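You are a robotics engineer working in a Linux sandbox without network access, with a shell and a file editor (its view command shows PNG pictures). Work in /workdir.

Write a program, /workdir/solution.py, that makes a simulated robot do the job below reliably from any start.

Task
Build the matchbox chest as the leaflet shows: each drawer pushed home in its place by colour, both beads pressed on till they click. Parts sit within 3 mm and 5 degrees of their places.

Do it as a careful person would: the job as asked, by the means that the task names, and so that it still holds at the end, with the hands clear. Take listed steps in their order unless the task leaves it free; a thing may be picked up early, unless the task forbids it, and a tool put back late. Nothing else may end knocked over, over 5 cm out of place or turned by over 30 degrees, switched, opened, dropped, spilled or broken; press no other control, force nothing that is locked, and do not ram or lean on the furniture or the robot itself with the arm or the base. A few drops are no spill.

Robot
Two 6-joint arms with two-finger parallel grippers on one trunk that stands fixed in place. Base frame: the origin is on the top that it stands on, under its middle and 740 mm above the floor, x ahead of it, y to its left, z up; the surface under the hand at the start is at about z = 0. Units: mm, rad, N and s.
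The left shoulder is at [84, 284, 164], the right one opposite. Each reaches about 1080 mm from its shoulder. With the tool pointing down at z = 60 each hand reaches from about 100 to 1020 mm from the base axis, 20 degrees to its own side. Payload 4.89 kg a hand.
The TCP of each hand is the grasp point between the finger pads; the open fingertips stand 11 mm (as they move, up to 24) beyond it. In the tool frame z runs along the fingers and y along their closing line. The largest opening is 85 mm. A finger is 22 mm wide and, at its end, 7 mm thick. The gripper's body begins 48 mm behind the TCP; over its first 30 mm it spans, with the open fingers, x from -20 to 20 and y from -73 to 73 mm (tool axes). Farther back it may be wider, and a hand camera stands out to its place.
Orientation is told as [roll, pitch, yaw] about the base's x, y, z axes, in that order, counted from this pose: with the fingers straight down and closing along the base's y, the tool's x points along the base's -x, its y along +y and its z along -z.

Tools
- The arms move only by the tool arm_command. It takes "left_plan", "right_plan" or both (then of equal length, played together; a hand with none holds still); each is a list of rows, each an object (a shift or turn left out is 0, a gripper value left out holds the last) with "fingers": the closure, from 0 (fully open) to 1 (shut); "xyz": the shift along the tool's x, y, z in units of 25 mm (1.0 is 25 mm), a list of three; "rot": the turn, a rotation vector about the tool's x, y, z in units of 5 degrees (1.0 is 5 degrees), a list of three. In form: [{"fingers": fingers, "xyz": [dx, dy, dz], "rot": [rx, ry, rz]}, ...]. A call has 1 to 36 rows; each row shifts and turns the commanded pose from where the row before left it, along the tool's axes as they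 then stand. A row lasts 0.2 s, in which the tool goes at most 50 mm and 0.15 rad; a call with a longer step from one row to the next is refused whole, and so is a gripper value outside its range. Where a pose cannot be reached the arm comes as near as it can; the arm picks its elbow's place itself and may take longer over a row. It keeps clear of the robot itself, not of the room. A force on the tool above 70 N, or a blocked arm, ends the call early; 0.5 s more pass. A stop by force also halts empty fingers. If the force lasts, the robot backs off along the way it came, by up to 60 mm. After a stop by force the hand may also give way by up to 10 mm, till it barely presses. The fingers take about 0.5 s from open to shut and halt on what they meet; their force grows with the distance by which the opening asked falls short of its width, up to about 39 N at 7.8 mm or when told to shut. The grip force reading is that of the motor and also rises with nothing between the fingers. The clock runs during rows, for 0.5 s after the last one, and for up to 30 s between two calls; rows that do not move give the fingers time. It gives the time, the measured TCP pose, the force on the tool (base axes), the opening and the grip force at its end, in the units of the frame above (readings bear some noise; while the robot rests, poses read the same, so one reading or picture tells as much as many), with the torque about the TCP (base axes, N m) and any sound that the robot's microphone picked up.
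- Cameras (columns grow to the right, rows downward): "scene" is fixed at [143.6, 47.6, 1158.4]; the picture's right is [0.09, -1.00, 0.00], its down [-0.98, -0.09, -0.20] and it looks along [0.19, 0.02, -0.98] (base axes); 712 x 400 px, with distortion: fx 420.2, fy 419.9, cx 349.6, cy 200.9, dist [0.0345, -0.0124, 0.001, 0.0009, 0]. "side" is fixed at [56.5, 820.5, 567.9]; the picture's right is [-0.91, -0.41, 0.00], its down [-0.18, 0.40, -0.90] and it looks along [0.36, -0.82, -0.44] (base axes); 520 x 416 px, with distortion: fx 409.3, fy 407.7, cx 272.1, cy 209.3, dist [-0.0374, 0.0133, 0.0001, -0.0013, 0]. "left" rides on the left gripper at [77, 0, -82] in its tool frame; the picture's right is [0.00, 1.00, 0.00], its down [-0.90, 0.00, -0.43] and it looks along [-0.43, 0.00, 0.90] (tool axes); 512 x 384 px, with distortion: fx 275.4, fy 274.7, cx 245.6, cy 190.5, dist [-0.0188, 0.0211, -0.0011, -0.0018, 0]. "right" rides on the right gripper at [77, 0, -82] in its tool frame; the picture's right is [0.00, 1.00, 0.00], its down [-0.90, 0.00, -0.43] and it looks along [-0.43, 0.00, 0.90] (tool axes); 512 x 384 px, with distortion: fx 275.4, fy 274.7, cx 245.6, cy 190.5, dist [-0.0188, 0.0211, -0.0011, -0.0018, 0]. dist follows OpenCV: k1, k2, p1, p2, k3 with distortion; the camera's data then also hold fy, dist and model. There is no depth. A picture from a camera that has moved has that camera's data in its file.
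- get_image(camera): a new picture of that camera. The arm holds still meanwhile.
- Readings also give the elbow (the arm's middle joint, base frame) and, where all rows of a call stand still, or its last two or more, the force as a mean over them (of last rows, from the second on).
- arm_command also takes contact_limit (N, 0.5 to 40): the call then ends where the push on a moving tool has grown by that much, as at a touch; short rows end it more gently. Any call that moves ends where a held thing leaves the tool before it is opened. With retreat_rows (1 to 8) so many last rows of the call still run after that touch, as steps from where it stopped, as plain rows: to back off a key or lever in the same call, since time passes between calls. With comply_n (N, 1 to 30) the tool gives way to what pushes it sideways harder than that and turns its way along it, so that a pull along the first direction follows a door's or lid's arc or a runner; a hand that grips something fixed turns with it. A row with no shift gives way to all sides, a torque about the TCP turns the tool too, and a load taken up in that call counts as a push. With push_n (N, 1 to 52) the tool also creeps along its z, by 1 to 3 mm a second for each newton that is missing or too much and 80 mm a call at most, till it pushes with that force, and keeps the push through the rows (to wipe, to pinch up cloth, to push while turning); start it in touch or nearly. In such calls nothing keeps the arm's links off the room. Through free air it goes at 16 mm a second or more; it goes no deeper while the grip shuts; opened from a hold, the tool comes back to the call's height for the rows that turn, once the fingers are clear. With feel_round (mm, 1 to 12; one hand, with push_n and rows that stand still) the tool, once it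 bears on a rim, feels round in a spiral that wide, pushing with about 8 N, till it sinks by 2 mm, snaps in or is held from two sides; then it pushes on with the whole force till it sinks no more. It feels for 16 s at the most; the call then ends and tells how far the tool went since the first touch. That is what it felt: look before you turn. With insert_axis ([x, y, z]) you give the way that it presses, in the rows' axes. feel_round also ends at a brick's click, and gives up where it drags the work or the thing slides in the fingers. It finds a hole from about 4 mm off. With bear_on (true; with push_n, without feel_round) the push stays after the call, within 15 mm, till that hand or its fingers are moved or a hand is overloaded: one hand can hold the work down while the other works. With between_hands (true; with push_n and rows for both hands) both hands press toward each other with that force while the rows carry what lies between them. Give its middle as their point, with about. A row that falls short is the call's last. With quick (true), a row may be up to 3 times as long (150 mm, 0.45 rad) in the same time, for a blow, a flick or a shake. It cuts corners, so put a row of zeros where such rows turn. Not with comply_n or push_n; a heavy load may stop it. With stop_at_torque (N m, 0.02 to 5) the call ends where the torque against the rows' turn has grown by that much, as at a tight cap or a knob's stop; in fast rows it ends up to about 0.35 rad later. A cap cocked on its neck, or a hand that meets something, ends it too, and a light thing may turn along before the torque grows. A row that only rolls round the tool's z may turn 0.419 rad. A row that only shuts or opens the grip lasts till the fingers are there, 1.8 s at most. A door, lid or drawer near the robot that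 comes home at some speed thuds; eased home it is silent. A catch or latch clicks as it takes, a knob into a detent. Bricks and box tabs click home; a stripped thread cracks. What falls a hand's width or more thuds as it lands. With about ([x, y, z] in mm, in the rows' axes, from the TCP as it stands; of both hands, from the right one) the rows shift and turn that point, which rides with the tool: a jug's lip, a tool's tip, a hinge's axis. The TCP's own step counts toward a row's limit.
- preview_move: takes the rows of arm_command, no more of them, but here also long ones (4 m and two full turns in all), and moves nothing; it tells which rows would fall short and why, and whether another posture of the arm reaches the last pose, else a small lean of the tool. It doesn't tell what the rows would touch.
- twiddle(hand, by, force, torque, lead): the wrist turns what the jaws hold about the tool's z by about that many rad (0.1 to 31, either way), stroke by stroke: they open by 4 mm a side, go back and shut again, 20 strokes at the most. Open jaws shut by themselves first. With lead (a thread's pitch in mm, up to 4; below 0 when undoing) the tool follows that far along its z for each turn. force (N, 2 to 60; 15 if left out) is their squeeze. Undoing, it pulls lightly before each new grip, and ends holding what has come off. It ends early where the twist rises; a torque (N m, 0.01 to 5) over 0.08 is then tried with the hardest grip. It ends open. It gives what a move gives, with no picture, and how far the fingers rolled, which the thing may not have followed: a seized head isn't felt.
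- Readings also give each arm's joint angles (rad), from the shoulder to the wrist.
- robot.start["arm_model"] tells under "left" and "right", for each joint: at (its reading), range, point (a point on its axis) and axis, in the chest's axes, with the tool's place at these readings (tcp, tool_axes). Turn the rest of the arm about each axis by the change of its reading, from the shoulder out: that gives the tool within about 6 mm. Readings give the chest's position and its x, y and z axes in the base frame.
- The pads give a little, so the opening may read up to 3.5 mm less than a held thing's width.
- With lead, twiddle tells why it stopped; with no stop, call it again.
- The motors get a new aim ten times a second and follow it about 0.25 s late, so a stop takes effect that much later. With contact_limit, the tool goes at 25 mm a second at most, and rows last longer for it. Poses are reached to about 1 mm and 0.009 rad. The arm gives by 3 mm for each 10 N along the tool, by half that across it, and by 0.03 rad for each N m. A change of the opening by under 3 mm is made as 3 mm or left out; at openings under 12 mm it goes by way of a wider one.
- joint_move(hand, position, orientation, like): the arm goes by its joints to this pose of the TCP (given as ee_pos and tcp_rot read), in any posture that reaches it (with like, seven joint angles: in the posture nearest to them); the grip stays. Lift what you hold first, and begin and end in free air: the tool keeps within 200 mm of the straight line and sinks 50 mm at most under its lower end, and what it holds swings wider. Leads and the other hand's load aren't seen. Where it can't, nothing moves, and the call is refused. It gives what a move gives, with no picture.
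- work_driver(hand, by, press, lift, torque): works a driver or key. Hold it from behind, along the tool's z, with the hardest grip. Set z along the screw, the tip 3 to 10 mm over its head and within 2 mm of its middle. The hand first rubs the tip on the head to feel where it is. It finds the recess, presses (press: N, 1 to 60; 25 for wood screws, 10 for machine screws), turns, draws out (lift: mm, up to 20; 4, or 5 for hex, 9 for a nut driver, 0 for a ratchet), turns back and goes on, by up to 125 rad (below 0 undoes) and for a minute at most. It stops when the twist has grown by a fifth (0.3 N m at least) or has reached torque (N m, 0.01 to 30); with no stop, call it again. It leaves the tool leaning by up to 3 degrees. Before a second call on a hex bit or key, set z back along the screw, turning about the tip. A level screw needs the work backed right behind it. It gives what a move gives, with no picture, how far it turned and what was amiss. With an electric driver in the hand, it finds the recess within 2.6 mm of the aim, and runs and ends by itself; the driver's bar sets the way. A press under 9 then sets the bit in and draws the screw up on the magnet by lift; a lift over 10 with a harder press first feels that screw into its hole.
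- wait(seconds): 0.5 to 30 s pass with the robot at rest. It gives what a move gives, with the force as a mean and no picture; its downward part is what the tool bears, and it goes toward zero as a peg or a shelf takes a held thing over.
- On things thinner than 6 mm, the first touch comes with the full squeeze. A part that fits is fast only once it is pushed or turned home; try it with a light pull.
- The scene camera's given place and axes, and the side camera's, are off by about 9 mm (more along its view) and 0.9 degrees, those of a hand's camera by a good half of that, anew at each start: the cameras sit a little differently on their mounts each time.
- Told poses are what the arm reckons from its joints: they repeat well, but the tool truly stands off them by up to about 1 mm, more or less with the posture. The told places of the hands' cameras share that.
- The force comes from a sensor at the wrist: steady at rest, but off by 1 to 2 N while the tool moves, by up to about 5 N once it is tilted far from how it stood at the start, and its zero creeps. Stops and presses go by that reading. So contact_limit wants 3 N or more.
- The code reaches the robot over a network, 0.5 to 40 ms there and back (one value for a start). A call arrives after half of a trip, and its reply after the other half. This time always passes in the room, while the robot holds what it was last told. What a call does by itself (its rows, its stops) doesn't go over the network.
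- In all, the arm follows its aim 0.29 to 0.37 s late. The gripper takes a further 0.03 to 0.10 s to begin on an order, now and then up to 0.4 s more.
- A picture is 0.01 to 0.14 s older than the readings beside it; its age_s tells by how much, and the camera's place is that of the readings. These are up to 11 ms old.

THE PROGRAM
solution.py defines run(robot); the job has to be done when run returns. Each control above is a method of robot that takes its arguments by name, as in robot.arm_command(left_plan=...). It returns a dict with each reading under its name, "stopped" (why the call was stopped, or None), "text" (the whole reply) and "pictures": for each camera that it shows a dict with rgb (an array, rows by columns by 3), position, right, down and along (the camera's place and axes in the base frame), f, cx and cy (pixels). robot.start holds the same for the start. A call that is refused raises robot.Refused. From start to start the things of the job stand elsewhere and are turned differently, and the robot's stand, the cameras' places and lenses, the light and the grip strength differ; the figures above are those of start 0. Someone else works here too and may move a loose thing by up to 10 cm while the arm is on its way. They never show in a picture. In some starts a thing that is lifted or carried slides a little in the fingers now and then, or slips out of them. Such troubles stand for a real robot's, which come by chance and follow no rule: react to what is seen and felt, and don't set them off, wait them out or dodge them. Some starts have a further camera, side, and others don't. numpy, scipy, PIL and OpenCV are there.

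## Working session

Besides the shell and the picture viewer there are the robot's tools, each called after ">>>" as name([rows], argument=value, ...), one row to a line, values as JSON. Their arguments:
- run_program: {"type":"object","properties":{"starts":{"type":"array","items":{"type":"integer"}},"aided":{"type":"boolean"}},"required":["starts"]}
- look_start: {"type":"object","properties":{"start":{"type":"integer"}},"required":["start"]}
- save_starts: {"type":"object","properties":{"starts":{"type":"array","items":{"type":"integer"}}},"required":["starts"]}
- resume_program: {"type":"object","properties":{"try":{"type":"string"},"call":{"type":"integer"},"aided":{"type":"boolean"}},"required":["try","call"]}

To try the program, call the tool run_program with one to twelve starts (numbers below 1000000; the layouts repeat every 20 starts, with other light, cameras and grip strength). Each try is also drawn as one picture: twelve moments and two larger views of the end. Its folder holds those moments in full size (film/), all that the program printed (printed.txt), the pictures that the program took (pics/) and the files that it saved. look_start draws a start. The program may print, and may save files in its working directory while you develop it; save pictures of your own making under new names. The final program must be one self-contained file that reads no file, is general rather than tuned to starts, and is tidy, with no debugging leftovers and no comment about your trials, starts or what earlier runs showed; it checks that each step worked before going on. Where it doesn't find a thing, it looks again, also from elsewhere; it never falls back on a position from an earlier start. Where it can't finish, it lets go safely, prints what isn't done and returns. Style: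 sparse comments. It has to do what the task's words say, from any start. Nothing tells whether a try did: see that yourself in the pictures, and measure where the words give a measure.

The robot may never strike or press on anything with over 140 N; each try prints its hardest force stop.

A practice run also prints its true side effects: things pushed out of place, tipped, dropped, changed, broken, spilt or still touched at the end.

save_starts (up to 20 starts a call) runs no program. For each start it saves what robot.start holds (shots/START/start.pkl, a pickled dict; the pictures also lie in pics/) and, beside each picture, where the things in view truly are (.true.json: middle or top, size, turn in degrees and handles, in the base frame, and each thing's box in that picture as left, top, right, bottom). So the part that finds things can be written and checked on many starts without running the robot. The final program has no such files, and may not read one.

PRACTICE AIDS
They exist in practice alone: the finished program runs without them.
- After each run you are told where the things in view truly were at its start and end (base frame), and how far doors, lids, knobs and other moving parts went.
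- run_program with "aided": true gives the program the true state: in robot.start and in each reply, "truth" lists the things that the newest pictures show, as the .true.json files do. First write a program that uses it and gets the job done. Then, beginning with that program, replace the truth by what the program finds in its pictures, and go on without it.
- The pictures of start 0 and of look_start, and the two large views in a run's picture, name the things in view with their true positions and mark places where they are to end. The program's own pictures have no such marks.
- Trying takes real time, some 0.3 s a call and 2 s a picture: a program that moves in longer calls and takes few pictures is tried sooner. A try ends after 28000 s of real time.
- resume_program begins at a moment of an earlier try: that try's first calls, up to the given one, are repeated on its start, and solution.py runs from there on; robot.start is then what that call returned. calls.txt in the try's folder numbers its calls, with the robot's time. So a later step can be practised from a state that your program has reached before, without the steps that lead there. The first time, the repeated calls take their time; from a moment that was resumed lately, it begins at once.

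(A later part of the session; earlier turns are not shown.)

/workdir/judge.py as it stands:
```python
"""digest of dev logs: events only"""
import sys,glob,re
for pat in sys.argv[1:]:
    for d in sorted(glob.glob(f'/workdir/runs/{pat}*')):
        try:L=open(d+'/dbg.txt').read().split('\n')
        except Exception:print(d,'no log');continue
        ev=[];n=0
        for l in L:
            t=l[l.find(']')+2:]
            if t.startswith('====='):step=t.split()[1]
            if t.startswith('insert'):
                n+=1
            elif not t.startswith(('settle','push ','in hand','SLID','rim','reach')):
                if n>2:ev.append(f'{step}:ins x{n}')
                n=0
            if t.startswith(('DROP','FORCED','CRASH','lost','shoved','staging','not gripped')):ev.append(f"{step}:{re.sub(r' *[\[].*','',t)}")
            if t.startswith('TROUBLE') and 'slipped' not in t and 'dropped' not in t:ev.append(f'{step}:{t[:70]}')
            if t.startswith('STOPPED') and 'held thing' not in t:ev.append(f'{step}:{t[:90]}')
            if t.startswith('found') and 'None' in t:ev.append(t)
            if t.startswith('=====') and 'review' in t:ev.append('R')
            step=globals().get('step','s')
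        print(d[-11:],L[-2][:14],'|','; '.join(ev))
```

>>> run_program(starts=[0,1,2,3,4,5,6,7,8,9,10,11])

```text
start 0: the program ran to its end; ended at 857 s after 571 calls; force stops 0; side effects: none; picture: runs/037_start0/film.png
truly, at the start (base frame, mm): chest storey middle [483.0, 49.0, 26.0], turned 107.0 degrees; matchbox drawer middle [464.0, -279.0, 22.0], turned -56.0 degrees; matchbox drawer middle [439.0, -362.0, 22.0], turned -90.0 degrees; chest storey middle [376.0, 75.0, 26.0], turned -90.0 degrees; matchbox drawer middle [390.0, -463.0, 22.0], turned -170.0 degrees; matchbox drawer middle [326.0, -284.0, 22.0], turned -147.0 degrees; chest storey middle [240.0, 102.0, 26.0], turned -75.0 degrees; matchbox drawer middle [314.0, -362.0, 22.0], turned -90.0 degrees; matchbox drawer middle [286.0, -448.0, 22.0], turned 144.0 degrees; chest top middle [462.0, 228.0, 17.0], turned -23.0 degrees; crest middle [284.0, 225.0, 33.0], turned -90.0 degrees; corner bead middle [254.0, -15.0, 20.0], turned -165.0 degrees; corner bead middle [195.0, -88.0, 8.0], turned -40.0 degrees; chest kit leaflet middle [642.0, -137.0, 133.0], turned -91.0 degrees; chest plinth middle [389.0, -120.0, 68.0], turned -90.0 degrees; chest kit board middle [374.0, -120.0, 11.0], turned -90.0 degrees
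truly, at the end (base frame, mm): chest storey middle [390.0, -121.0, 38.0], turned -90.0 degrees; matchbox drawer middle [464.0, -279.0, 22.0], turned -56.0 degrees; matchbox drawer middle [439.0, -362.0, 22.0], turned -90.0 degrees; chest storey middle [390.0, -121.0, 92.0], turned -90.0 degrees; matchbox drawer middle [390.0, -463.0, 22.0], turned -170.0 degrees; matchbox drawer middle [326.0, -284.0, 22.0], turned -147.0 degrees; chest storey middle [390.0, -121.0, 65.0], turned -90.0 degrees; matchbox drawer middle [314.0, -362.0, 22.0], turned -90.0 degrees; matchbox drawer middle [286.0, -448.0, 22.0], turned 144.0 degrees; chest top middle [390.0, -121.0, 110.0], turned 90.0 degrees; crest middle [284.0, 225.0, 33.0], turned -90.0 degrees; corner bead middle [169.0, 38.0, 8.0], turned -170.0 degrees; corner bead middle [195.0, -88.0, 8.0], turned -40.0 degrees; beech block middle [284.0, -695.0, 14.0], turned -90.0 degrees; stain bottle middle [164.0, -682.0, 39.0], turned -90.0 degrees; wax brush middle [169.0, -762.0, 45.0], turned -90.0 degrees
storey 1: the storey was dropped
top: the top was dropped
Not done: left bead, right bead, crest, blue drawer of storey 1, green drawer of storey 1, red drawer of storey 2, blue drawer of storey 2, green drawer of storey 3, red drawer of storey 3.

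start 1: the program ran to its end; ended at 578 s after 425 calls; force stops 0; side effects: none; picture: runs/037_start1/film.png
truly, at the start (base frame, mm): chest storey middle [493.0, 41.0, 26.0], turned 93.0 degrees; matchbox drawer middle [476.0, -288.0, 22.0], turned -156.0 degrees; matchbox drawer middle [439.0, -362.0, 22.0], turned -90.0 degrees; chest storey middle [376.0, 75.0, 26.0], turned -90.0 degrees; matchbox drawer middle [409.0, -427.0, 22.0], turned 95.0 degrees; matchbox drawer middle [314.0, -270.0, 22.0], turned -90.0 degrees; chest storey middle [248.0, 40.0, 26.0], turned 38.0 degrees; matchbox drawer middle [315.0, -386.0, 22.0], turned 88.0 degrees; matchbox drawer middle [340.0, -520.0, 22.0], turned 77.0 degrees; chest top middle [391.0, 260.0, 17.0], turned -88.0 degrees; crest middle [284.0, 225.0, 33.0], turned -90.0 degrees; corner bead middle [190.0, -124.0, 8.0], turned -82.0 degrees; corner bead middle [293.0, -197.0, 20.0], turned -65.0 degrees; chest kit leaflet middle [646.0, -113.0, 133.0], turned -91.0 degrees; windmill kit board middle [584.0, -120.0, 729.0], turned -90.0 degrees; chest plinth middle [389.0, -120.0, 68.0], turned -90.0 degrees
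truly, at the end (base frame, mm): chest storey middle [390.0, -121.0, 65.0], turned -90.0 degrees; matchbox drawer middle [476.0, -288.0, 22.0], turned -156.0 degrees; matchbox drawer middle [439.0, -362.0, 22.0], turned -90.0 degrees; chest storey middle [390.0, -120.0, 38.0], turned -90.0 degrees; matchbox drawer middle [409.0, -427.0, 22.0], turned 95.0 degrees; matchbox drawer middle [314.0, -270.0, 22.0], turned -90.0 degrees; chest storey middle [390.0, -121.0, 92.0], turned -90.0 degrees; matchbox drawer middle [315.0, -386.0, 22.0], turned 88.0 degrees; matchbox drawer middle [340.0, -520.0, 22.0], turned 77.0 degrees; chest top middle [390.0, -120.0, 110.0], turned -90.0 degrees; crest middle [284.0, 225.0, 33.0], turned -90.0 degrees; corner bead middle [190.0, -124.0, 8.0], turned -82.0 degrees; corner bead middle [293.0, -197.0, 20.0], turned -65.0 degrees; beech block middle [284.0, -695.0, 14.0], turned -90.0 degrees; stain bottle middle [164.0, -682.0, 39.0], turned -90.0 degrees; wax brush middle [169.0, -762.0, 45.0], turned -90.0 degrees
storey 2: the storey slipped out of the fingers
storey 3: the storey was dropped
top: the top was dropped
Not done: left bead, right bead, crest, blue drawer of storey 1, green drawer of storey 1, red drawer of storey 2, blue drawer of storey 2, green drawer of storey 3, red drawer of storey 3.

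start 2: the program ran to its end; ended at 458 s after 340 calls; force stops 0; side effects: none; picture: runs/037_start2/film.png
truly, at the start (base frame, mm): chest storey middle [474.0, 75.0, 26.0], turned -90.0 degrees; matchbox drawer middle [487.0, -244.0, 22.0], turned -173.0 degrees; matchbox drawer middle [442.0, -420.0, 22.0], turned 142.0 degrees; chest storey middle [354.0, 87.0, 26.0], turned -32.0 degrees; matchbox drawer middle [456.0, -509.0, 22.0], turned 88.0 degrees; matchbox drawer middle [325.0, -255.0, 22.0], turned -101.0 degrees; chest storey middle [177.0, 92.0, 21.0], turned 0.0 degrees; matchbox drawer middle [292.0, -337.0, 22.0], turned 139.0 degrees; matchbox drawer middle [253.0, -457.0, 22.0], turned -89.0 degrees; chest top middle [482.0, 292.0, 17.0], turned -164.0 degrees; crest middle [284.0, 225.0, 33.0], turned -90.0 degrees; corner bead middle [189.0, -72.0, 8.0], turned -11.0 degrees; corner bead middle [203.0, -190.0, 8.0], turned 89.0 degrees; chest kit leaflet middle [642.0, -93.0, 133.0], turned -90.0 degrees; chest plinth middle [389.0, -120.0, 68.0], turned -90.0 degrees; chest kit board middle [374.0, -120.0, 11.0], turned -90.0 degrees
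truly, at the end (base frame, mm): chest storey middle [390.0, -121.0, 65.0], turned -90.0 degrees; matchbox drawer middle [487.0, -244.0, 22.0], turned -173.0 degrees; matchbox drawer middle [442.0, -420.0, 22.0], turned 142.0 degrees; chest storey middle [390.0, -121.0, 92.0], turned -90.0 degrees; matchbox drawer middle [456.0, -509.0, 22.0], turned 88.0 degrees; matchbox drawer middle [325.0, -255.0, 22.0], turned -101.0 degrees; chest storey middle [390.0, -121.0, 38.0], turned -90.0 degrees; matchbox drawer middle [292.0, -337.0, 22.0], turned 139.0 degrees; matchbox drawer middle [253.0, -457.0, 22.0], turned -89.0 degrees; chest top middle [390.0, -121.0, 110.0], turned -90.0 degrees; crest middle [284.0, 225.0, 33.0], turned -90.0 degrees; corner bead middle [189.0, -72.0, 8.0], turned -11.0 degrees; corner bead middle [203.0, -190.0, 8.0], turned 89.0 degrees; beech block middle [284.0, -695.0, 14.0], turned -90.0 degrees; stain bottle middle [164.0, -682.0, 39.0], turned -90.0 degrees; wax brush middle [169.0, -762.0, 45.0], turned -90.0 degrees
storey 1: the storey was dropped
top: the top was dropped
Not done: left bead, right bead, crest, blue drawer of storey 1, green drawer of storey 1, red drawer of storey 2, blue drawer of storey 2, green drawer of storey 3, red drawer of storey 3.

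start 3: the program ran to its end; ended at 508 s after 381 calls; force stops 0; side effects: none; picture: runs/037_start3/film.png
truly, at the start (base frame, mm): chest storey middle [474.0, 75.0, 26.0], turned -90.0 degrees; matchbox drawer middle [422.0, -270.0, 22.0], turned -113.0 degrees; matchbox drawer middle [467.0, -378.0, 22.0], turned -172.0 degrees; chest storey middle [351.0, 59.0, 26.0], turned 163.0 degrees; matchbox drawer middle [376.0, -529.0, 22.0], turned 149.0 degrees; matchbox drawer middle [288.0, -234.0, 22.0], turned 14.0 degrees; chest storey middle [190.0, 107.0, 22.0], turned -152.0 degrees; matchbox drawer middle [314.0, -362.0, 22.0], turned -90.0 degrees; matchbox drawer middle [293.0, -490.0, 22.0], turned 2.0 degrees; chest top middle [421.0, 283.0, 17.0], turned 65.0 degrees; crest middle [284.0, 225.0, 33.0], turned -90.0 degrees; corner bead middle [187.0, -93.0, 8.0], turned 94.0 degrees; corner bead middle [244.0, -174.0, 20.0], turned -4.0 degrees; chest kit leaflet middle [639.0, -120.0, 133.0], turned -90.0 degrees; chest plinth middle [389.0, -120.0, 68.0], turned -90.0 degrees; chest kit board middle [374.0, -120.0, 11.0], turned -90.0 degrees
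truly, at the end (base frame, mm): chest storey middle [390.0, -121.0, 65.0], turned -90.0 degrees; matchbox drawer middle [422.0, -270.0, 22.0], turned -113.0 degrees; matchbox drawer middle [467.0, -378.0, 22.0], turned -172.0 degrees; chest storey middle [390.0, -120.0, 92.0], turned -90.0 degrees; matchbox drawer middle [376.0, -529.0, 22.0], turned 149.0 degrees; matchbox drawer middle [288.0, -234.0, 22.0], turned 14.0 degrees; chest storey middle [390.0, -121.0, 38.0], turned -90.0 degrees; matchbox drawer middle [314.0, -362.0, 22.0], turned -90.0 degrees; matchbox drawer middle [293.0, -490.0, 22.0], turned 2.0 degrees; chest top middle [390.0, -120.0, 110.0], turned -90.0 degrees; crest middle [284.0, 225.0, 33.0], turned -90.0 degrees; corner bead middle [187.0, -93.0, 8.0], turned 94.0 degrees; corner bead middle [244.0, -174.0, 20.0], turned -4.0 degrees; beech block middle [284.0, -695.0, 14.0], turned -90.0 degrees; stain bottle middle [164.0, -682.0, 39.0], turned -90.0 degrees
storey 2: the storey was dropped
top: the top was dropped
Not done: left bead, right bead, crest, blue drawer of storey 1, green drawer of storey 1, red drawer of storey 2, blue drawer of storey 2, green drawer of storey 3, red drawer of storey 3.

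start 4: the program ran to its end; ended at 443 s after 289 calls; force stops 0; side effects: none; picture: runs/037_start4/film.png
truly, at the start (base frame, mm): chest storey middle [474.0, 75.0, 26.0], turned -90.0 degrees; matchbox drawer middle [421.0, -258.0, 22.0], turned 47.0 degrees; matchbox drawer middle [452.0, -370.0, 22.0], turned -136.0 degrees; chest storey middle [376.0, 75.0, 26.0], turned -90.0 degrees; matchbox drawer middle [437.0, -530.0, 22.0], turned -88.0 degrees; matchbox drawer middle [290.0, -291.0, 22.0], turned -109.0 degrees; chest storey middle [292.0, 20.0, 26.0], turned 80.0 degrees; matchbox drawer middle [314.0, -362.0, 22.0], turned -90.0 degrees; matchbox drawer middle [279.0, -462.0, 22.0], turned -76.0 degrees; chest top middle [495.0, 284.0, 17.0], turned -115.0 degrees; crest middle [284.0, 225.0, 33.0], turned -90.0 degrees; corner bead middle [164.0, -92.0, 8.0], turned -34.0 degrees; corner bead middle [176.0, -192.0, 8.0], turned 113.0 degrees; chest kit leaflet middle [646.0, -136.0, 133.0], turned -88.0 degrees; chest plinth middle [389.0, -120.0, 68.0], turned -90.0 degrees; chest kit board middle [374.0, -120.0, 11.0], turned -90.0 degrees
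truly, at the end (base frame, mm): chest storey middle [380.0, 17.0, 32.0], turned -89.0 degrees; matchbox drawer middle [421.0, -258.0, 22.0], turned 47.0 degrees; matchbox drawer middle [452.0, -370.0, 22.0], turned -136.0 degrees; chest storey middle [390.0, -120.0, 65.0], turned -90.0 degrees; matchbox drawer middle [437.0, -530.0, 22.0], turned -88.0 degrees; matchbox drawer middle [290.0, -291.0, 22.0], turned -109.0 degrees; chest storey middle [390.0, -119.0, 38.0], turned -90.0 degrees; matchbox drawer middle [314.0, -362.0, 22.0], turned -90.0 degrees; matchbox drawer middle [279.0, -462.0, 22.0], turned -76.0 degrees; chest top middle [495.0, 284.0, 17.0], turned -115.0 degrees; crest middle [284.0, 225.0, 33.0], turned -90.0 degrees; corner bead middle [164.0, -92.0, 8.0], turned -34.0 degrees; corner bead middle [176.0, -192.0, 8.0], turned 113.0 degrees; beech block middle [284.0, -695.0, 14.0], turned -90.0 degrees; stain bottle middle [164.0, -682.0, 39.0], turned -90.0 degrees; wax brush middle [169.0, -762.0, 45.0], turned -90.0 degrees
storey 1: the storey was dropped
storey 3: the storey slipped out of the fingers
storey 3: the storey is out of reach
Not done: storey 3, top, left bead, right bead, crest, blue drawer of storey 1, green drawer of storey 1, red drawer of storey 2, blue drawer of storey 2, green drawer of storey 3, red drawer of storey 3.

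start 5: the program ran to its end; ended at 481 s after 354 calls; force stops 0; side effects: none; picture: runs/037_start5/film.png
truly, at the start (base frame, mm): chest storey middle [424.0, 175.0, 26.0], turned -90.0 degrees; matchbox drawer middle [434.0, -160.0, 22.0], turned 3.0 degrees; matchbox drawer middle [418.0, -263.0, 22.0], turned -30.0 degrees; chest storey middle [326.0, 175.0, 26.0], turned -90.0 degrees; matchbox drawer middle [371.0, -353.0, 22.0], turned 28.0 degrees; matchbox drawer middle [285.0, -159.0, 22.0], turned 60.0 degrees; chest storey middle [121.0, 89.0, 20.0], turned 16.0 degrees; matchbox drawer middle [281.0, -267.0, 22.0], turned 137.0 degrees; matchbox drawer middle [254.0, -428.0, 22.0], turned 131.0 degrees; chest top middle [352.0, 412.0, 15.0], turned 71.0 degrees; crest middle [234.0, 325.0, 33.0], turned -90.0 degrees; corner bead middle [179.0, -34.0, 20.0], turned -166.0 degrees; corner bead middle [205.0, -129.0, 20.0], turned 118.0 degrees; chest kit leaflet middle [594.0, -18.0, 133.0], turned -91.0 degrees; windmill kit board middle [534.0, -20.0, 729.0], turned -90.0 degrees; chest plinth middle [339.0, -20.0, 68.0], turned -90.0 degrees
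truly, at the end (base frame, mm): chest storey middle [339.0, -21.0, 65.0], turned -90.0 degrees; matchbox drawer middle [434.0, -160.0, 22.0], turned 3.0 degrees; matchbox drawer middle [418.0, -263.0, 22.0], turned -30.0 degrees; chest storey middle [338.0, -21.0, 38.0], turned -90.0 degrees; matchbox drawer middle [371.0, -353.0, 22.0], turned 28.0 degrees; matchbox drawer middle [285.0, -159.0, 22.0], turned 60.0 degrees; chest storey middle [339.0, -21.0, 92.0], turned -90.0 degrees; matchbox drawer middle [281.0, -267.0, 22.0], turned 137.0 degrees; matchbox drawer middle [254.0, -428.0, 22.0], turned 131.0 degrees; chest top middle [338.0, -21.0, 110.0], turned -90.0 degrees; crest middle [234.0, 325.0, 33.0], turned -90.0 degrees; corner bead middle [179.0, -34.0, 20.0], turned -166.0 degrees; corner bead middle [205.0, -129.0, 20.0], turned 118.0 degrees; beech block middle [234.0, -595.0, 14.0], turned -90.0 degrees; stain bottle middle [114.0, -582.0, 39.0], turned -90.0 degrees; burnisher middle [39.0, -582.0, 39.0], turned -90.0 degrees
storey 2: the storey was dropped
top: the top was dropped
Not done: left bead, right bead, crest, blue drawer of storey 1, green drawer of storey 1, red drawer of storey 2, blue drawer of storey 2, green drawer of storey 3, red drawer of storey 3.

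start 6: the program ran to its end; ended at 465 s after 353 calls; force stops 0; side effects: none; picture: runs/037_start6/film.png
truly, at the start (base frame, mm): chest storey middle [424.0, 75.0, 26.0], turned -90.0 degrees; matchbox drawer middle [428.0, -226.0, 22.0], turned 108.0 degrees; matchbox drawer middle [341.0, -379.0, 22.0], turned -159.0 degrees; chest storey middle [326.0, 75.0, 26.0], turned -90.0 degrees; matchbox drawer middle [389.0, -454.0, 22.0], turned -90.0 degrees; matchbox drawer middle [257.0, -188.0, 22.0], turned -180.0 degrees; chest storey middle [114.0, 122.0, 20.0], turned 153.0 degrees; matchbox drawer middle [237.0, -289.0, 22.0], turned -38.0 degrees; matchbox drawer middle [228.0, -489.0, 22.0], turned -122.0 degrees; chest top middle [433.0, 295.0, 17.0], turned 163.0 degrees; crest middle [234.0, 225.0, 33.0], turned -90.0 degrees; corner bead middle [209.0, -26.0, 20.0], turned 71.0 degrees; corner bead middle [179.0, -109.0, 20.0], turned -170.0 degrees; chest kit leaflet middle [598.0, -137.0, 133.0], turned -89.0 degrees; chest plinth middle [339.0, -120.0, 68.0], turned -90.0 degrees; chest kit board middle [324.0, -120.0, 11.0], turned -90.0 degrees
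truly, at the end (base frame, mm): chest storey middle [340.0, -120.0, 65.0], turned -90.0 degrees; matchbox drawer middle [428.0, -226.0, 22.0], turned 108.0 degrees; matchbox drawer middle [341.0, -379.0, 22.0], turned -159.0 degrees; chest storey middle [339.0, -120.0, 38.0], turned -90.0 degrees; matchbox drawer middle [389.0, -454.0, 22.0], turned -90.0 degrees; matchbox drawer middle [257.0, -188.0, 22.0], turned -180.0 degrees; chest storey middle [340.0, -120.0, 92.0], turned -90.0 degrees; matchbox drawer middle [237.0, -289.0, 22.0], turned -38.0 degrees; matchbox drawer middle [228.0, -489.0, 22.0], turned -122.0 degrees; chest top middle [340.0, -120.0, 110.0], turned -90.0 degrees; crest middle [234.0, 225.0, 33.0], turned -90.0 degrees; corner bead middle [209.0, -26.0, 20.0], turned 71.0 degrees; corner bead middle [179.0, -109.0, 20.0], turned -170.0 degrees; beech block middle [234.0, -695.0, 14.0], turned -90.0 degrees; stain bottle middle [114.0, -682.0, 39.0], turned -90.0 degrees; burnisher middle [39.0, -682.0, 39.0], turned -90.0 degrees
storey 2: the storey was dropped
top: the top was dropped
Not done: left bead, right bead, crest, blue drawer of storey 1, green drawer of storey 1, red drawer of storey 2, blue drawer of storey 2, green drawer of storey 3, red drawer of storey 3.

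start 7: the program ran to its end; ended at 519 s after 382 calls; force stops 0; side effects: none; picture: runs/037_start7/film.png
truly, at the start (base frame, mm): chest storey middle [474.0, 125.0, 26.0], turned -90.0 degrees; matchbox drawer middle [447.0, -238.0, 22.0], turned -96.0 degrees; matchbox drawer middle [439.0, -312.0, 22.0], turned -90.0 degrees; chest storey middle [386.0, 114.0, 26.0], turned 77.0 degrees; matchbox drawer middle [464.0, -423.0, 22.0], turned 88.0 degrees; matchbox drawer middle [314.0, -220.0, 22.0], turned -90.0 degrees; chest storey middle [218.0, 127.0, 25.0], turned -163.0 degrees; matchbox drawer middle [302.0, -312.0, 22.0], turned -149.0 degrees; matchbox drawer middle [301.0, -465.0, 22.0], turned -4.0 degrees; chest top middle [484.0, 308.0, 17.0], turned 124.0 degrees; crest middle [284.0, 275.0, 33.0], turned -90.0 degrees; corner bead middle [186.0, -139.0, 8.0], turned 90.0 degrees; corner bead middle [239.0, -197.0, 20.0], turned -44.0 degrees; chest kit leaflet middle [637.0, -58.0, 133.0], turned -90.0 degrees; chest plinth middle [389.0, -70.0, 68.0], turned -90.0 degrees; chest kit board middle [374.0, -70.0, 11.0], turned -90.0 degrees
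truly, at the end (base frame, mm): chest storey middle [389.0, -70.0, 92.0], turned -90.0 degrees; matchbox drawer middle [447.0, -238.0, 22.0], turned -96.0 degrees; matchbox drawer middle [439.0, -312.0, 22.0], turned -90.0 degrees; chest storey middle [389.0, -71.0, 65.0], turned -90.0 degrees; matchbox drawer middle [464.0, -423.0, 22.0], turned 88.0 degrees; matchbox drawer middle [314.0, -220.0, 22.0], turned -90.0 degrees; chest storey middle [389.0, -70.0, 38.0], turned -90.0 degrees; matchbox drawer middle [302.0, -312.0, 22.0], turned -149.0 degrees; matchbox drawer middle [301.0, -465.0, 22.0], turned -4.0 degrees; chest top middle [390.0, -70.0, 110.0], turned -90.0 degrees; crest middle [284.0, 275.0, 33.0], turned -90.0 degrees; corner bead middle [186.0, -139.0, 8.0], turned 90.0 degrees; corner bead middle [239.0, -197.0, 20.0], turned -44.0 degrees; beech block middle [284.0, -645.0, 14.0], turned -90.0 degrees; stain bottle middle [164.0, -632.0, 39.0], turned -90.0 degrees
storey 3: the storey was dropped
top: the top slipped out of the fingers
top: the top was dropped
Not done: left bead, right bead, crest, blue drawer of storey 1, green drawer of storey 1, red drawer of storey 2, blue drawer of storey 2, green drawer of storey 3, red drawer of storey 3.

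start 8: the program ran to its end; ended at 962 s after 749 calls; force stops 0; side effects: none; picture: runs/037_start8/film.png
truly, at the start (base frame, mm): chest storey middle [474.0, 125.0, 26.0], turned -90.0 degrees; matchbox drawer middle [403.0, -229.0, 22.0], turned -94.0 degrees; matchbox drawer middle [439.0, -312.0, 22.0], turned -90.0 degrees; chest storey middle [360.0, 127.0, 26.0], turned -171.0 degrees; matchbox drawer middle [375.0, -444.0, 22.0], turned -2.0 degrees; matchbox drawer middle [314.0, -220.0, 22.0], turned -90.0 degrees; chest storey middle [217.0, 140.0, 24.0], turned 108.0 degrees; matchbox drawer middle [314.0, -312.0, 22.0], turned -90.0 degrees; matchbox drawer middle [292.0, -411.0, 22.0], turned 50.0 degrees; chest top middle [388.0, 262.0, 17.0], turned 24.0 degrees; crest middle [284.0, 275.0, 33.0], turned -90.0 degrees; corner bead middle [164.0, 19.0, 8.0], turned 158.0 degrees; corner bead middle [198.0, -149.0, 8.0], turned 33.0 degrees; chest kit leaflet middle [641.0, -54.0, 133.0], turned -89.0 degrees; chest plinth middle [389.0, -70.0, 68.0], turned -90.0 degrees; chest kit board middle [374.0, -70.0, 11.0], turned -90.0 degrees
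truly, at the end (base frame, mm): chest storey middle [454.0, 119.0, 26.0], turned -90.0 degrees; matchbox drawer middle [403.0, -229.0, 22.0], turned -94.0 degrees; matchbox drawer middle [439.0, -312.0, 22.0], turned -90.0 degrees; chest storey middle [409.0, -75.0, 86.0], turned 88.0 degrees; matchbox drawer middle [375.0, -444.0, 22.0], turned -2.0 degrees; matchbox drawer middle [314.0, -220.0, 22.0], turned -90.0 degrees; chest storey middle [389.0, -70.0, 41.0], turned -90.0 degrees; matchbox drawer middle [314.0, -312.0, 22.0], turned -90.0 degrees; matchbox drawer middle [292.0, -411.0, 22.0], turned 50.0 degrees; chest top middle [388.0, 262.0, 17.0], turned 24.0 degrees; crest middle [284.0, 275.0, 33.0], turned -90.0 degrees; corner bead middle [164.0, 19.0, 8.0], turned 158.0 degrees; corner bead middle [198.0, -149.0, 8.0], turned 33.0 degrees; beech block middle [284.0, -645.0, 14.0], turned -90.0 degrees; stain bottle middle [164.0, -632.0, 39.0], turned -90.0 degrees; wax brush middle [169.0, -712.0, 45.0], turned -90.0 degrees
storey 2: the storey was dropped
storey 2: the left arm was stopped in row 3 (left hand): the force on the tool changed by as much as was asked; the commanded pose now lies on the row's line, as far along as the tool got
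storey 2: the storey doesn't go in
Not done: storey 2, storey 3, top, left bead, right bead, crest, blue drawer of storey 1, green drawer of storey 1, red drawer of storey 2, blue drawer of storey 2, green drawer of storey 3, red drawer of storey 3.

start 9: the program ran to its end; ended at 426 s after 268 calls; force stops 0; side effects: none; picture: runs/037_start9/film.png
truly, at the start (base frame, mm): chest storey middle [474.0, 75.0, 26.0], turned -90.0 degrees; matchbox drawer middle [487.0, -274.0, 22.0], turned 169.0 degrees; matchbox drawer middle [451.0, -397.0, 22.0], turned -72.0 degrees; chest storey middle [376.0, 75.0, 26.0], turned -90.0 degrees; matchbox drawer middle [435.0, -520.0, 22.0], turned -54.0 degrees; matchbox drawer middle [280.0, -237.0, 22.0], turned -27.0 degrees; chest storey middle [174.0, 66.0, 20.0], turned -5.0 degrees; matchbox drawer middle [319.0, -414.0, 22.0], turned -143.0 degrees; matchbox drawer middle [319.0, -506.0, 22.0], turned -106.0 degrees; chest top middle [361.0, 259.0, 17.0], turned 99.0 degrees; crest middle [284.0, 225.0, 33.0], turned -90.0 degrees; corner bead middle [239.0, -148.0, 20.0], turned 78.0 degrees; corner bead middle [214.0, -217.0, 8.0], turned -128.0 degrees; chest kit leaflet middle [644.0, -106.0, 133.0], turned -88.0 degrees; chest plinth middle [389.0, -120.0, 68.0], turned -90.0 degrees; chest kit board middle [374.0, -120.0, 11.0], turned -90.0 degrees
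truly, at the end (base frame, mm): chest storey middle [390.0, -120.0, 65.0], turned -90.0 degrees; matchbox drawer middle [487.0, -274.0, 22.0], turned 169.0 degrees; matchbox drawer middle [451.0, -397.0, 22.0], turned -72.0 degrees; chest storey middle [390.0, -120.0, 38.0], turned -90.0 degrees; matchbox drawer middle [435.0, -520.0, 22.0], turned -54.0 degrees; matchbox drawer middle [280.0, -237.0, 22.0], turned -27.0 degrees; chest storey middle [277.0, -94.0, 26.0], turned -88.0 degrees; matchbox drawer middle [319.0, -414.0, 22.0], turned -143.0 degrees; matchbox drawer middle [319.0, -506.0, 22.0], turned -106.0 degrees; chest top middle [361.0, 259.0, 17.0], turned 99.0 degrees; crest middle [284.0, 225.0, 33.0], turned -90.0 degrees; corner bead middle [239.0, -148.0, 20.0], turned 78.0 degrees; corner bead middle [214.0, -217.0, 8.0], turned -128.0 degrees; beech block middle [284.0, -695.0, 14.0], turned -90.0 degrees; stain bottle middle [164.0, -682.0, 39.0], turned -90.0 degrees; burnisher middle [89.0, -682.0, 39.0], turned -90.0 degrees
storey 3: the storey was dropped
storey 3: the storey is out of reach
Not done: storey 3, top, left bead, right bead, crest, blue drawer of storey 1, green drawer of storey 1, red drawer of storey 2, blue drawer of storey 2, green drawer of storey 3, red drawer of storey 3.

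start 10: the program ran to its end; ended at 464 s after 355 calls; force stops 0; side effects: none; picture: runs/037_start10/film.png
truly, at the start (base frame, mm): chest storey middle [474.0, 75.0, 26.0], turned -90.0 degrees; matchbox drawer middle [448.0, -257.0, 22.0], turned -139.0 degrees; matchbox drawer middle [439.0, -362.0, 22.0], turned -90.0 degrees; chest storey middle [376.0, 75.0, 26.0], turned -90.0 degrees; matchbox drawer middle [439.0, -481.0, 22.0], turned 93.0 degrees; matchbox drawer middle [332.0, -289.0, 22.0], turned -132.0 degrees; chest storey middle [203.0, 112.0, 23.0], turned -34.0 degrees; matchbox drawer middle [314.0, -362.0, 22.0], turned -90.0 degrees; matchbox drawer middle [335.0, -553.0, 18.0], turned -1.0 degrees; chest top middle [383.0, 233.0, 17.0], turned -160.0 degrees; crest middle [284.0, 225.0, 33.0], turned -90.0 degrees; corner bead middle [265.0, -99.0, 20.0], turned -102.0 degrees; corner bead middle [209.0, -149.0, 8.0], turned 123.0 degrees; chest kit leaflet middle [645.0, -134.0, 133.0], turned -92.0 degrees; chest plinth middle [389.0, -120.0, 68.0], turned -90.0 degrees; windmill kit board middle [584.0, -120.0, 729.0], turned -90.0 degrees
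truly, at the end (base frame, mm): chest storey middle [390.0, -121.0, 92.0], turned -90.0 degrees; matchbox drawer middle [448.0, -257.0, 22.0], turned -139.0 degrees; matchbox drawer middle [439.0, -362.0, 22.0], turned -90.0 degrees; chest storey middle [390.0, -121.0, 65.0], turned -90.0 degrees; matchbox drawer middle [439.0, -481.0, 22.0], turned 93.0 degrees; matchbox drawer middle [332.0, -289.0, 22.0], turned -132.0 degrees; chest storey middle [390.0, -121.0, 38.0], turned -90.0 degrees; matchbox drawer middle [314.0, -362.0, 22.0], turned -90.0 degrees; matchbox drawer middle [335.0, -553.0, 18.0], turned -1.0 degrees; chest top middle [390.0, -121.0, 110.0], turned -90.0 degrees; crest middle [284.0, 225.0, 33.0], turned -90.0 degrees; corner bead middle [265.0, -99.0, 20.0], turned -102.0 degrees; corner bead middle [209.0, -149.0, 8.0], turned 123.0 degrees; beech block middle [284.0, -695.0, 14.0], turned -90.0 degrees; stain bottle middle [164.0, -682.0, 39.0], turned -90.0 degrees; wax brush middle [169.0, -762.0, 45.0], turned -90.0 degrees
storey 3: the storey was dropped
top: the top was dropped
Not done: left bead, right bead, crest, blue drawer of storey 1, green drawer of storey 1, red drawer of storey 2, blue drawer of storey 2, green drawer of storey 3, red drawer of storey 3.

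start 11: the program ran to its end; ended at 531 s after 397 calls; force stops 0; side effects: none; picture: runs/037_start11/film.png
truly, at the start (base frame, mm): chest storey middle [474.0, 75.0, 26.0], turned -90.0 degrees; matchbox drawer middle [485.0, -242.0, 22.0], turned 0.0 degrees; matchbox drawer middle [428.0, -396.0, 22.0], turned -45.0 degrees; chest storey middle [376.0, 75.0, 26.0], turned -90.0 degrees; matchbox drawer middle [438.0, -490.0, 22.0], turned 96.0 degrees; matchbox drawer middle [315.0, -260.0, 22.0], turned 6.0 degrees; chest storey middle [182.0, -67.0, 21.0], turned 144.0 degrees; matchbox drawer middle [314.0, -362.0, 22.0], turned -90.0 degrees; matchbox drawer middle [314.0, -454.0, 22.0], turned -90.0 degrees; chest top middle [408.0, 260.0, 17.0], turned 93.0 degrees; crest middle [284.0, 225.0, 33.0], turned -90.0 degrees; corner bead middle [296.0, -20.0, 20.0], turned -84.0 degrees; corner bead middle [203.0, -154.0, 8.0], turned 0.0 degrees; chest kit leaflet middle [644.0, -135.0, 133.0], turned -89.0 degrees; chest plinth middle [389.0, -120.0, 68.0], turned -90.0 degrees; chest kit board middle [374.0, -120.0, 11.0], turned -90.0 degrees
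truly, at the end (base frame, mm): chest storey middle [390.0, -120.0, 65.0], turned -90.0 degrees; matchbox drawer middle [485.0, -242.0, 22.0], turned 0.0 degrees; matchbox drawer middle [428.0, -396.0, 22.0], turned -45.0 degrees; chest storey middle [390.0, -120.0, 38.0], turned -90.0 degrees; matchbox drawer middle [438.0, -490.0, 22.0], turned 96.0 degrees; matchbox drawer middle [315.0, -260.0, 22.0], turned 6.0 degrees; chest storey middle [390.0, -120.0, 92.0], turned 90.0 degrees; matchbox drawer middle [314.0, -362.0, 22.0], turned -90.0 degrees; matchbox drawer middle [314.0, -454.0, 22.0], turned -90.0 degrees; chest top middle [390.0, -120.0, 110.0], turned -90.0 degrees; crest middle [284.0, 225.0, 33.0], turned -90.0 degrees; corner bead middle [296.0, -20.0, 20.0], turned -84.0 degrees; corner bead middle [203.0, -154.0, 8.0], turned 0.0 degrees; beech block middle [284.0, -695.0, 14.0], turned -90.0 degrees; stain bottle middle [164.0, -682.0, 39.0], turned -90.0 degrees; wax brush middle [169.0, -762.0, 45.0], turned -90.0 degrees
storey 2: the storey was dropped
top: the top was dropped
Not done: left bead, right bead, crest, blue drawer of storey 1, green drawer of storey 1, red drawer of storey 2, blue drawer of storey 2, green drawer of storey 3, red drawer of storey 3.
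```

```bash
cd /workdir && python3 judge.py 037; for s in 4 9; do echo == $s; sed -n '/===== 2/,$p' runs/037_start$s/dbg.txt | grep -v "reach " | cut -c1-170 | head -40; done
```

```text
/037_start0 [571 857s p151 | 0:FORCED DROP storey; found again storey None; 0:lost storey; 1:lost storey; 1:lost storey; 1:lost storey; 3:FORCED DROP top; 3:lost bead
/037_start1 [425 578s p103 | 1:DROP storey; 2:FORCED DROP storey; 3:FORCED DROP top; 3:lost top
037_start10 [355 464s p85] | 2:FORCED DROP storey; 3:FORCED DROP top
037_start11 [397 531s p97] | 1:FORCED DROP storey; 3:FORCED DROP top
/037_start2 [340 458s p81] | 0:FORCED DROP storey; 3:FORCED DROP top
/037_start3 [381 508s p92] | 1:FORCED DROP storey; 3:FORCED DROP top
/037_start4 [289 443s p71] | 0:FORCED DROP storey; 2:DROP storey; 2:TROUBLE the storey is out of reach; 2:TROUBLE the storey is out of reach; 2:TROUBLE the storey is out of reach; 2:TROUBLE the storey is out of reach
/037_start5 [354 481s p84] | 1:FORCED DROP storey; 3:FORCED DROP top
/037_start6 [353 465s p84] | 1:FORCED DROP storey; 3:FORCED DROP top
/037_start7 [382 519s p90] | 2:FORCED DROP storey; 3:DROP top; 3:FORCED DROP top
/037_start8 [749 962s p110 | 1:FORCED DROP storey; 1:TROUBLE the left arm was stopped in row 3 (left hand): the force on th; 1:ins x15; 1:TROUBLE the storey doesn't go in; 1:ins x15; 1:TROUBLE the storey doesn't go in; 1:ins x15; 1:TROUBLE the storey doesn't go in; 1:lost storey; 1:lost storey; 1:ins x15; 1:TROUBLE the storey doesn't go in
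/037_start9 [268 426s p68] | 1:lost storey; 2:FORCED DROP storey; 2:TROUBLE the storey is out of reach; 2:TROUBLE the storey is out of reach; 2:TROUBLE the storey is out of reach; 2:TROUBLE the storey is out of reach
== 4
[225 301s p57] ===== 2 storey 3
[231 311s p59] best storey [(0.94), (0.55)]
[231 311s p59] examined storey [474.   75.3  25.7] y-90 t0 0.94 2
[233 311s p59] plan left cost 0.0 72 [-90.  -0.  -0.] [-90.  -0.   0.]
[233 311s p59] chest [ 390.15 -119.41   12.37] -0.1 0.49
[233 311s p59] support [-0.08 -0.08 -0.  ] -0.11 0.29
[236 315s p60] hover storey [ 0.22 -0.03  0.38] [0.45 0.19] 0.94
[239 320s p60] down [-0.02  0.01 -0.86] [-0.4 -0.1  0.3]
[241 323s p60] grab storey 58 58.0
[242 324s p60] lift [-0.  0. 34.]
[244 326s p60] HEARD heard: thud
[244 326s p60] STOPPED stopped in row 11 (left hand): the held thing left the tool; the commanded pose is now the measured one
[244 326s p60] DROP storey [383.4 -53.9 155.1] y-90 t0 49.2
[244 326s p60] TROUBLE the storey slipped out of the fingers
[255 335s p63] chest [ 389.3  -118.     13.88] -0.14 0.18
[255 335s p63] verify storey 0.0 [  0.36   0.57 -26.14] 0.9 0.64
[255 335s p63] found again storey [ 390.3 -119.    65.4] y-90 t1
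[263 352s p65] best storey [(0.63), (0.52)]
[263 352s p65] examined storey [ 388.7 -118.6   62.8] y-90 t2 0.63 2
[265 360s p65] TROUBLE the storey is out of reach
[271 380s p67] best storey [(0.66), (0.53)]
[271 380s p67] examined storey [ 388.8 -118.5   62.8] y-90 t2 0.66 2
[273 388s p67] TROUBLE the storey is out of reach
[279 409s p69] best storey [(0.67), (0.54)]
[279 409s p69] examined storey [ 388.3 -118.5   62.4] y-90 t3 0.67 2
[281 417s p69] TROUBLE the storey is out of reach
[287 435s p71] best storey [(0.66), (0.52)]
[287 435s p71] examined storey [ 388.5 -118.6   62.3] y-90 t3 0.66 2
[289 443s p71] TROUBLE the storey is out of reach
[289 443s p71] cpu 79
== 9
[203 271s p54] ===== 2 storey 3
[210 285s p56] best storey [(0.91), (0.55)]
[210 285s p56] examined storey [152.1 145.8  19.2] y-28 t5 0.91 2
[212 285s p56] plan left cost 0.0 72 [-28.   5.   0.] [-90.  -0.   0.]
[212 285s p56] chest [ 390.12 -119.89   11.09] -0.05 0.47
[212 285s p56] support [0.   0.01 0.  ] -0.05 0.23
[215 291s p57] hover storey [ 0.3  -0.45 -0.27] [0.61 0.07] 0.94
[218 296s p57] down [-0.03  0.08 -0.53] [-0.3 -0.2  1.6]
[220 298s p57] grab storey 58 58.1
[221 300s p57] lift [-0. -0. 35.]
[223 305s p57] FORCED DROP storey [ 390.3 -120.3  159.5] y-90 t0 21 23
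[223 305s p57] TROUBLE the storey was dropped
[234 314s p60] chest [ 390.05 -119.22   13.15] -0.13 0.19
[234 314s p60] verify storey 0.0 [ -0.89   1.07 -24.82] 2.1 0.48
[234 314s p60] found again storey [ 389.4 -119.3   66.7] y-90 t2
[242 331s p62] best storey [(0.78), (0.37)]
[242 331s p62] examined storey [ 390.8 -119.7   63.8] y-90 t0 0.78 2
[244 339s p62] TROUBLE the storey is out of reach
[250 360s p64] best storey [(0.82), (0.39)]
[250 360s p64] examined storey [ 391.  -119.7   63.9] y-90 t0 0.82 2
[252 368s p64] TROUBLE the storey is out of reach
[258 389s p66] best storey [(0.73), (0.35)]
[258 389s p66] examined storey [ 390.6 -119.9   63.6] y-90 t0 0.73 2
[260 397s p66] TROUBLE the storey is out of reach
[266 417s p68] best storey [(0.74), (0.36)]
[266 417s p68] examined storey [ 390.8 -119.7   63.8] y-90 t0 0.74 2
[268 426s p68] TROUBLE the storey is out of reach
[268 426s p68] cpu 79
```

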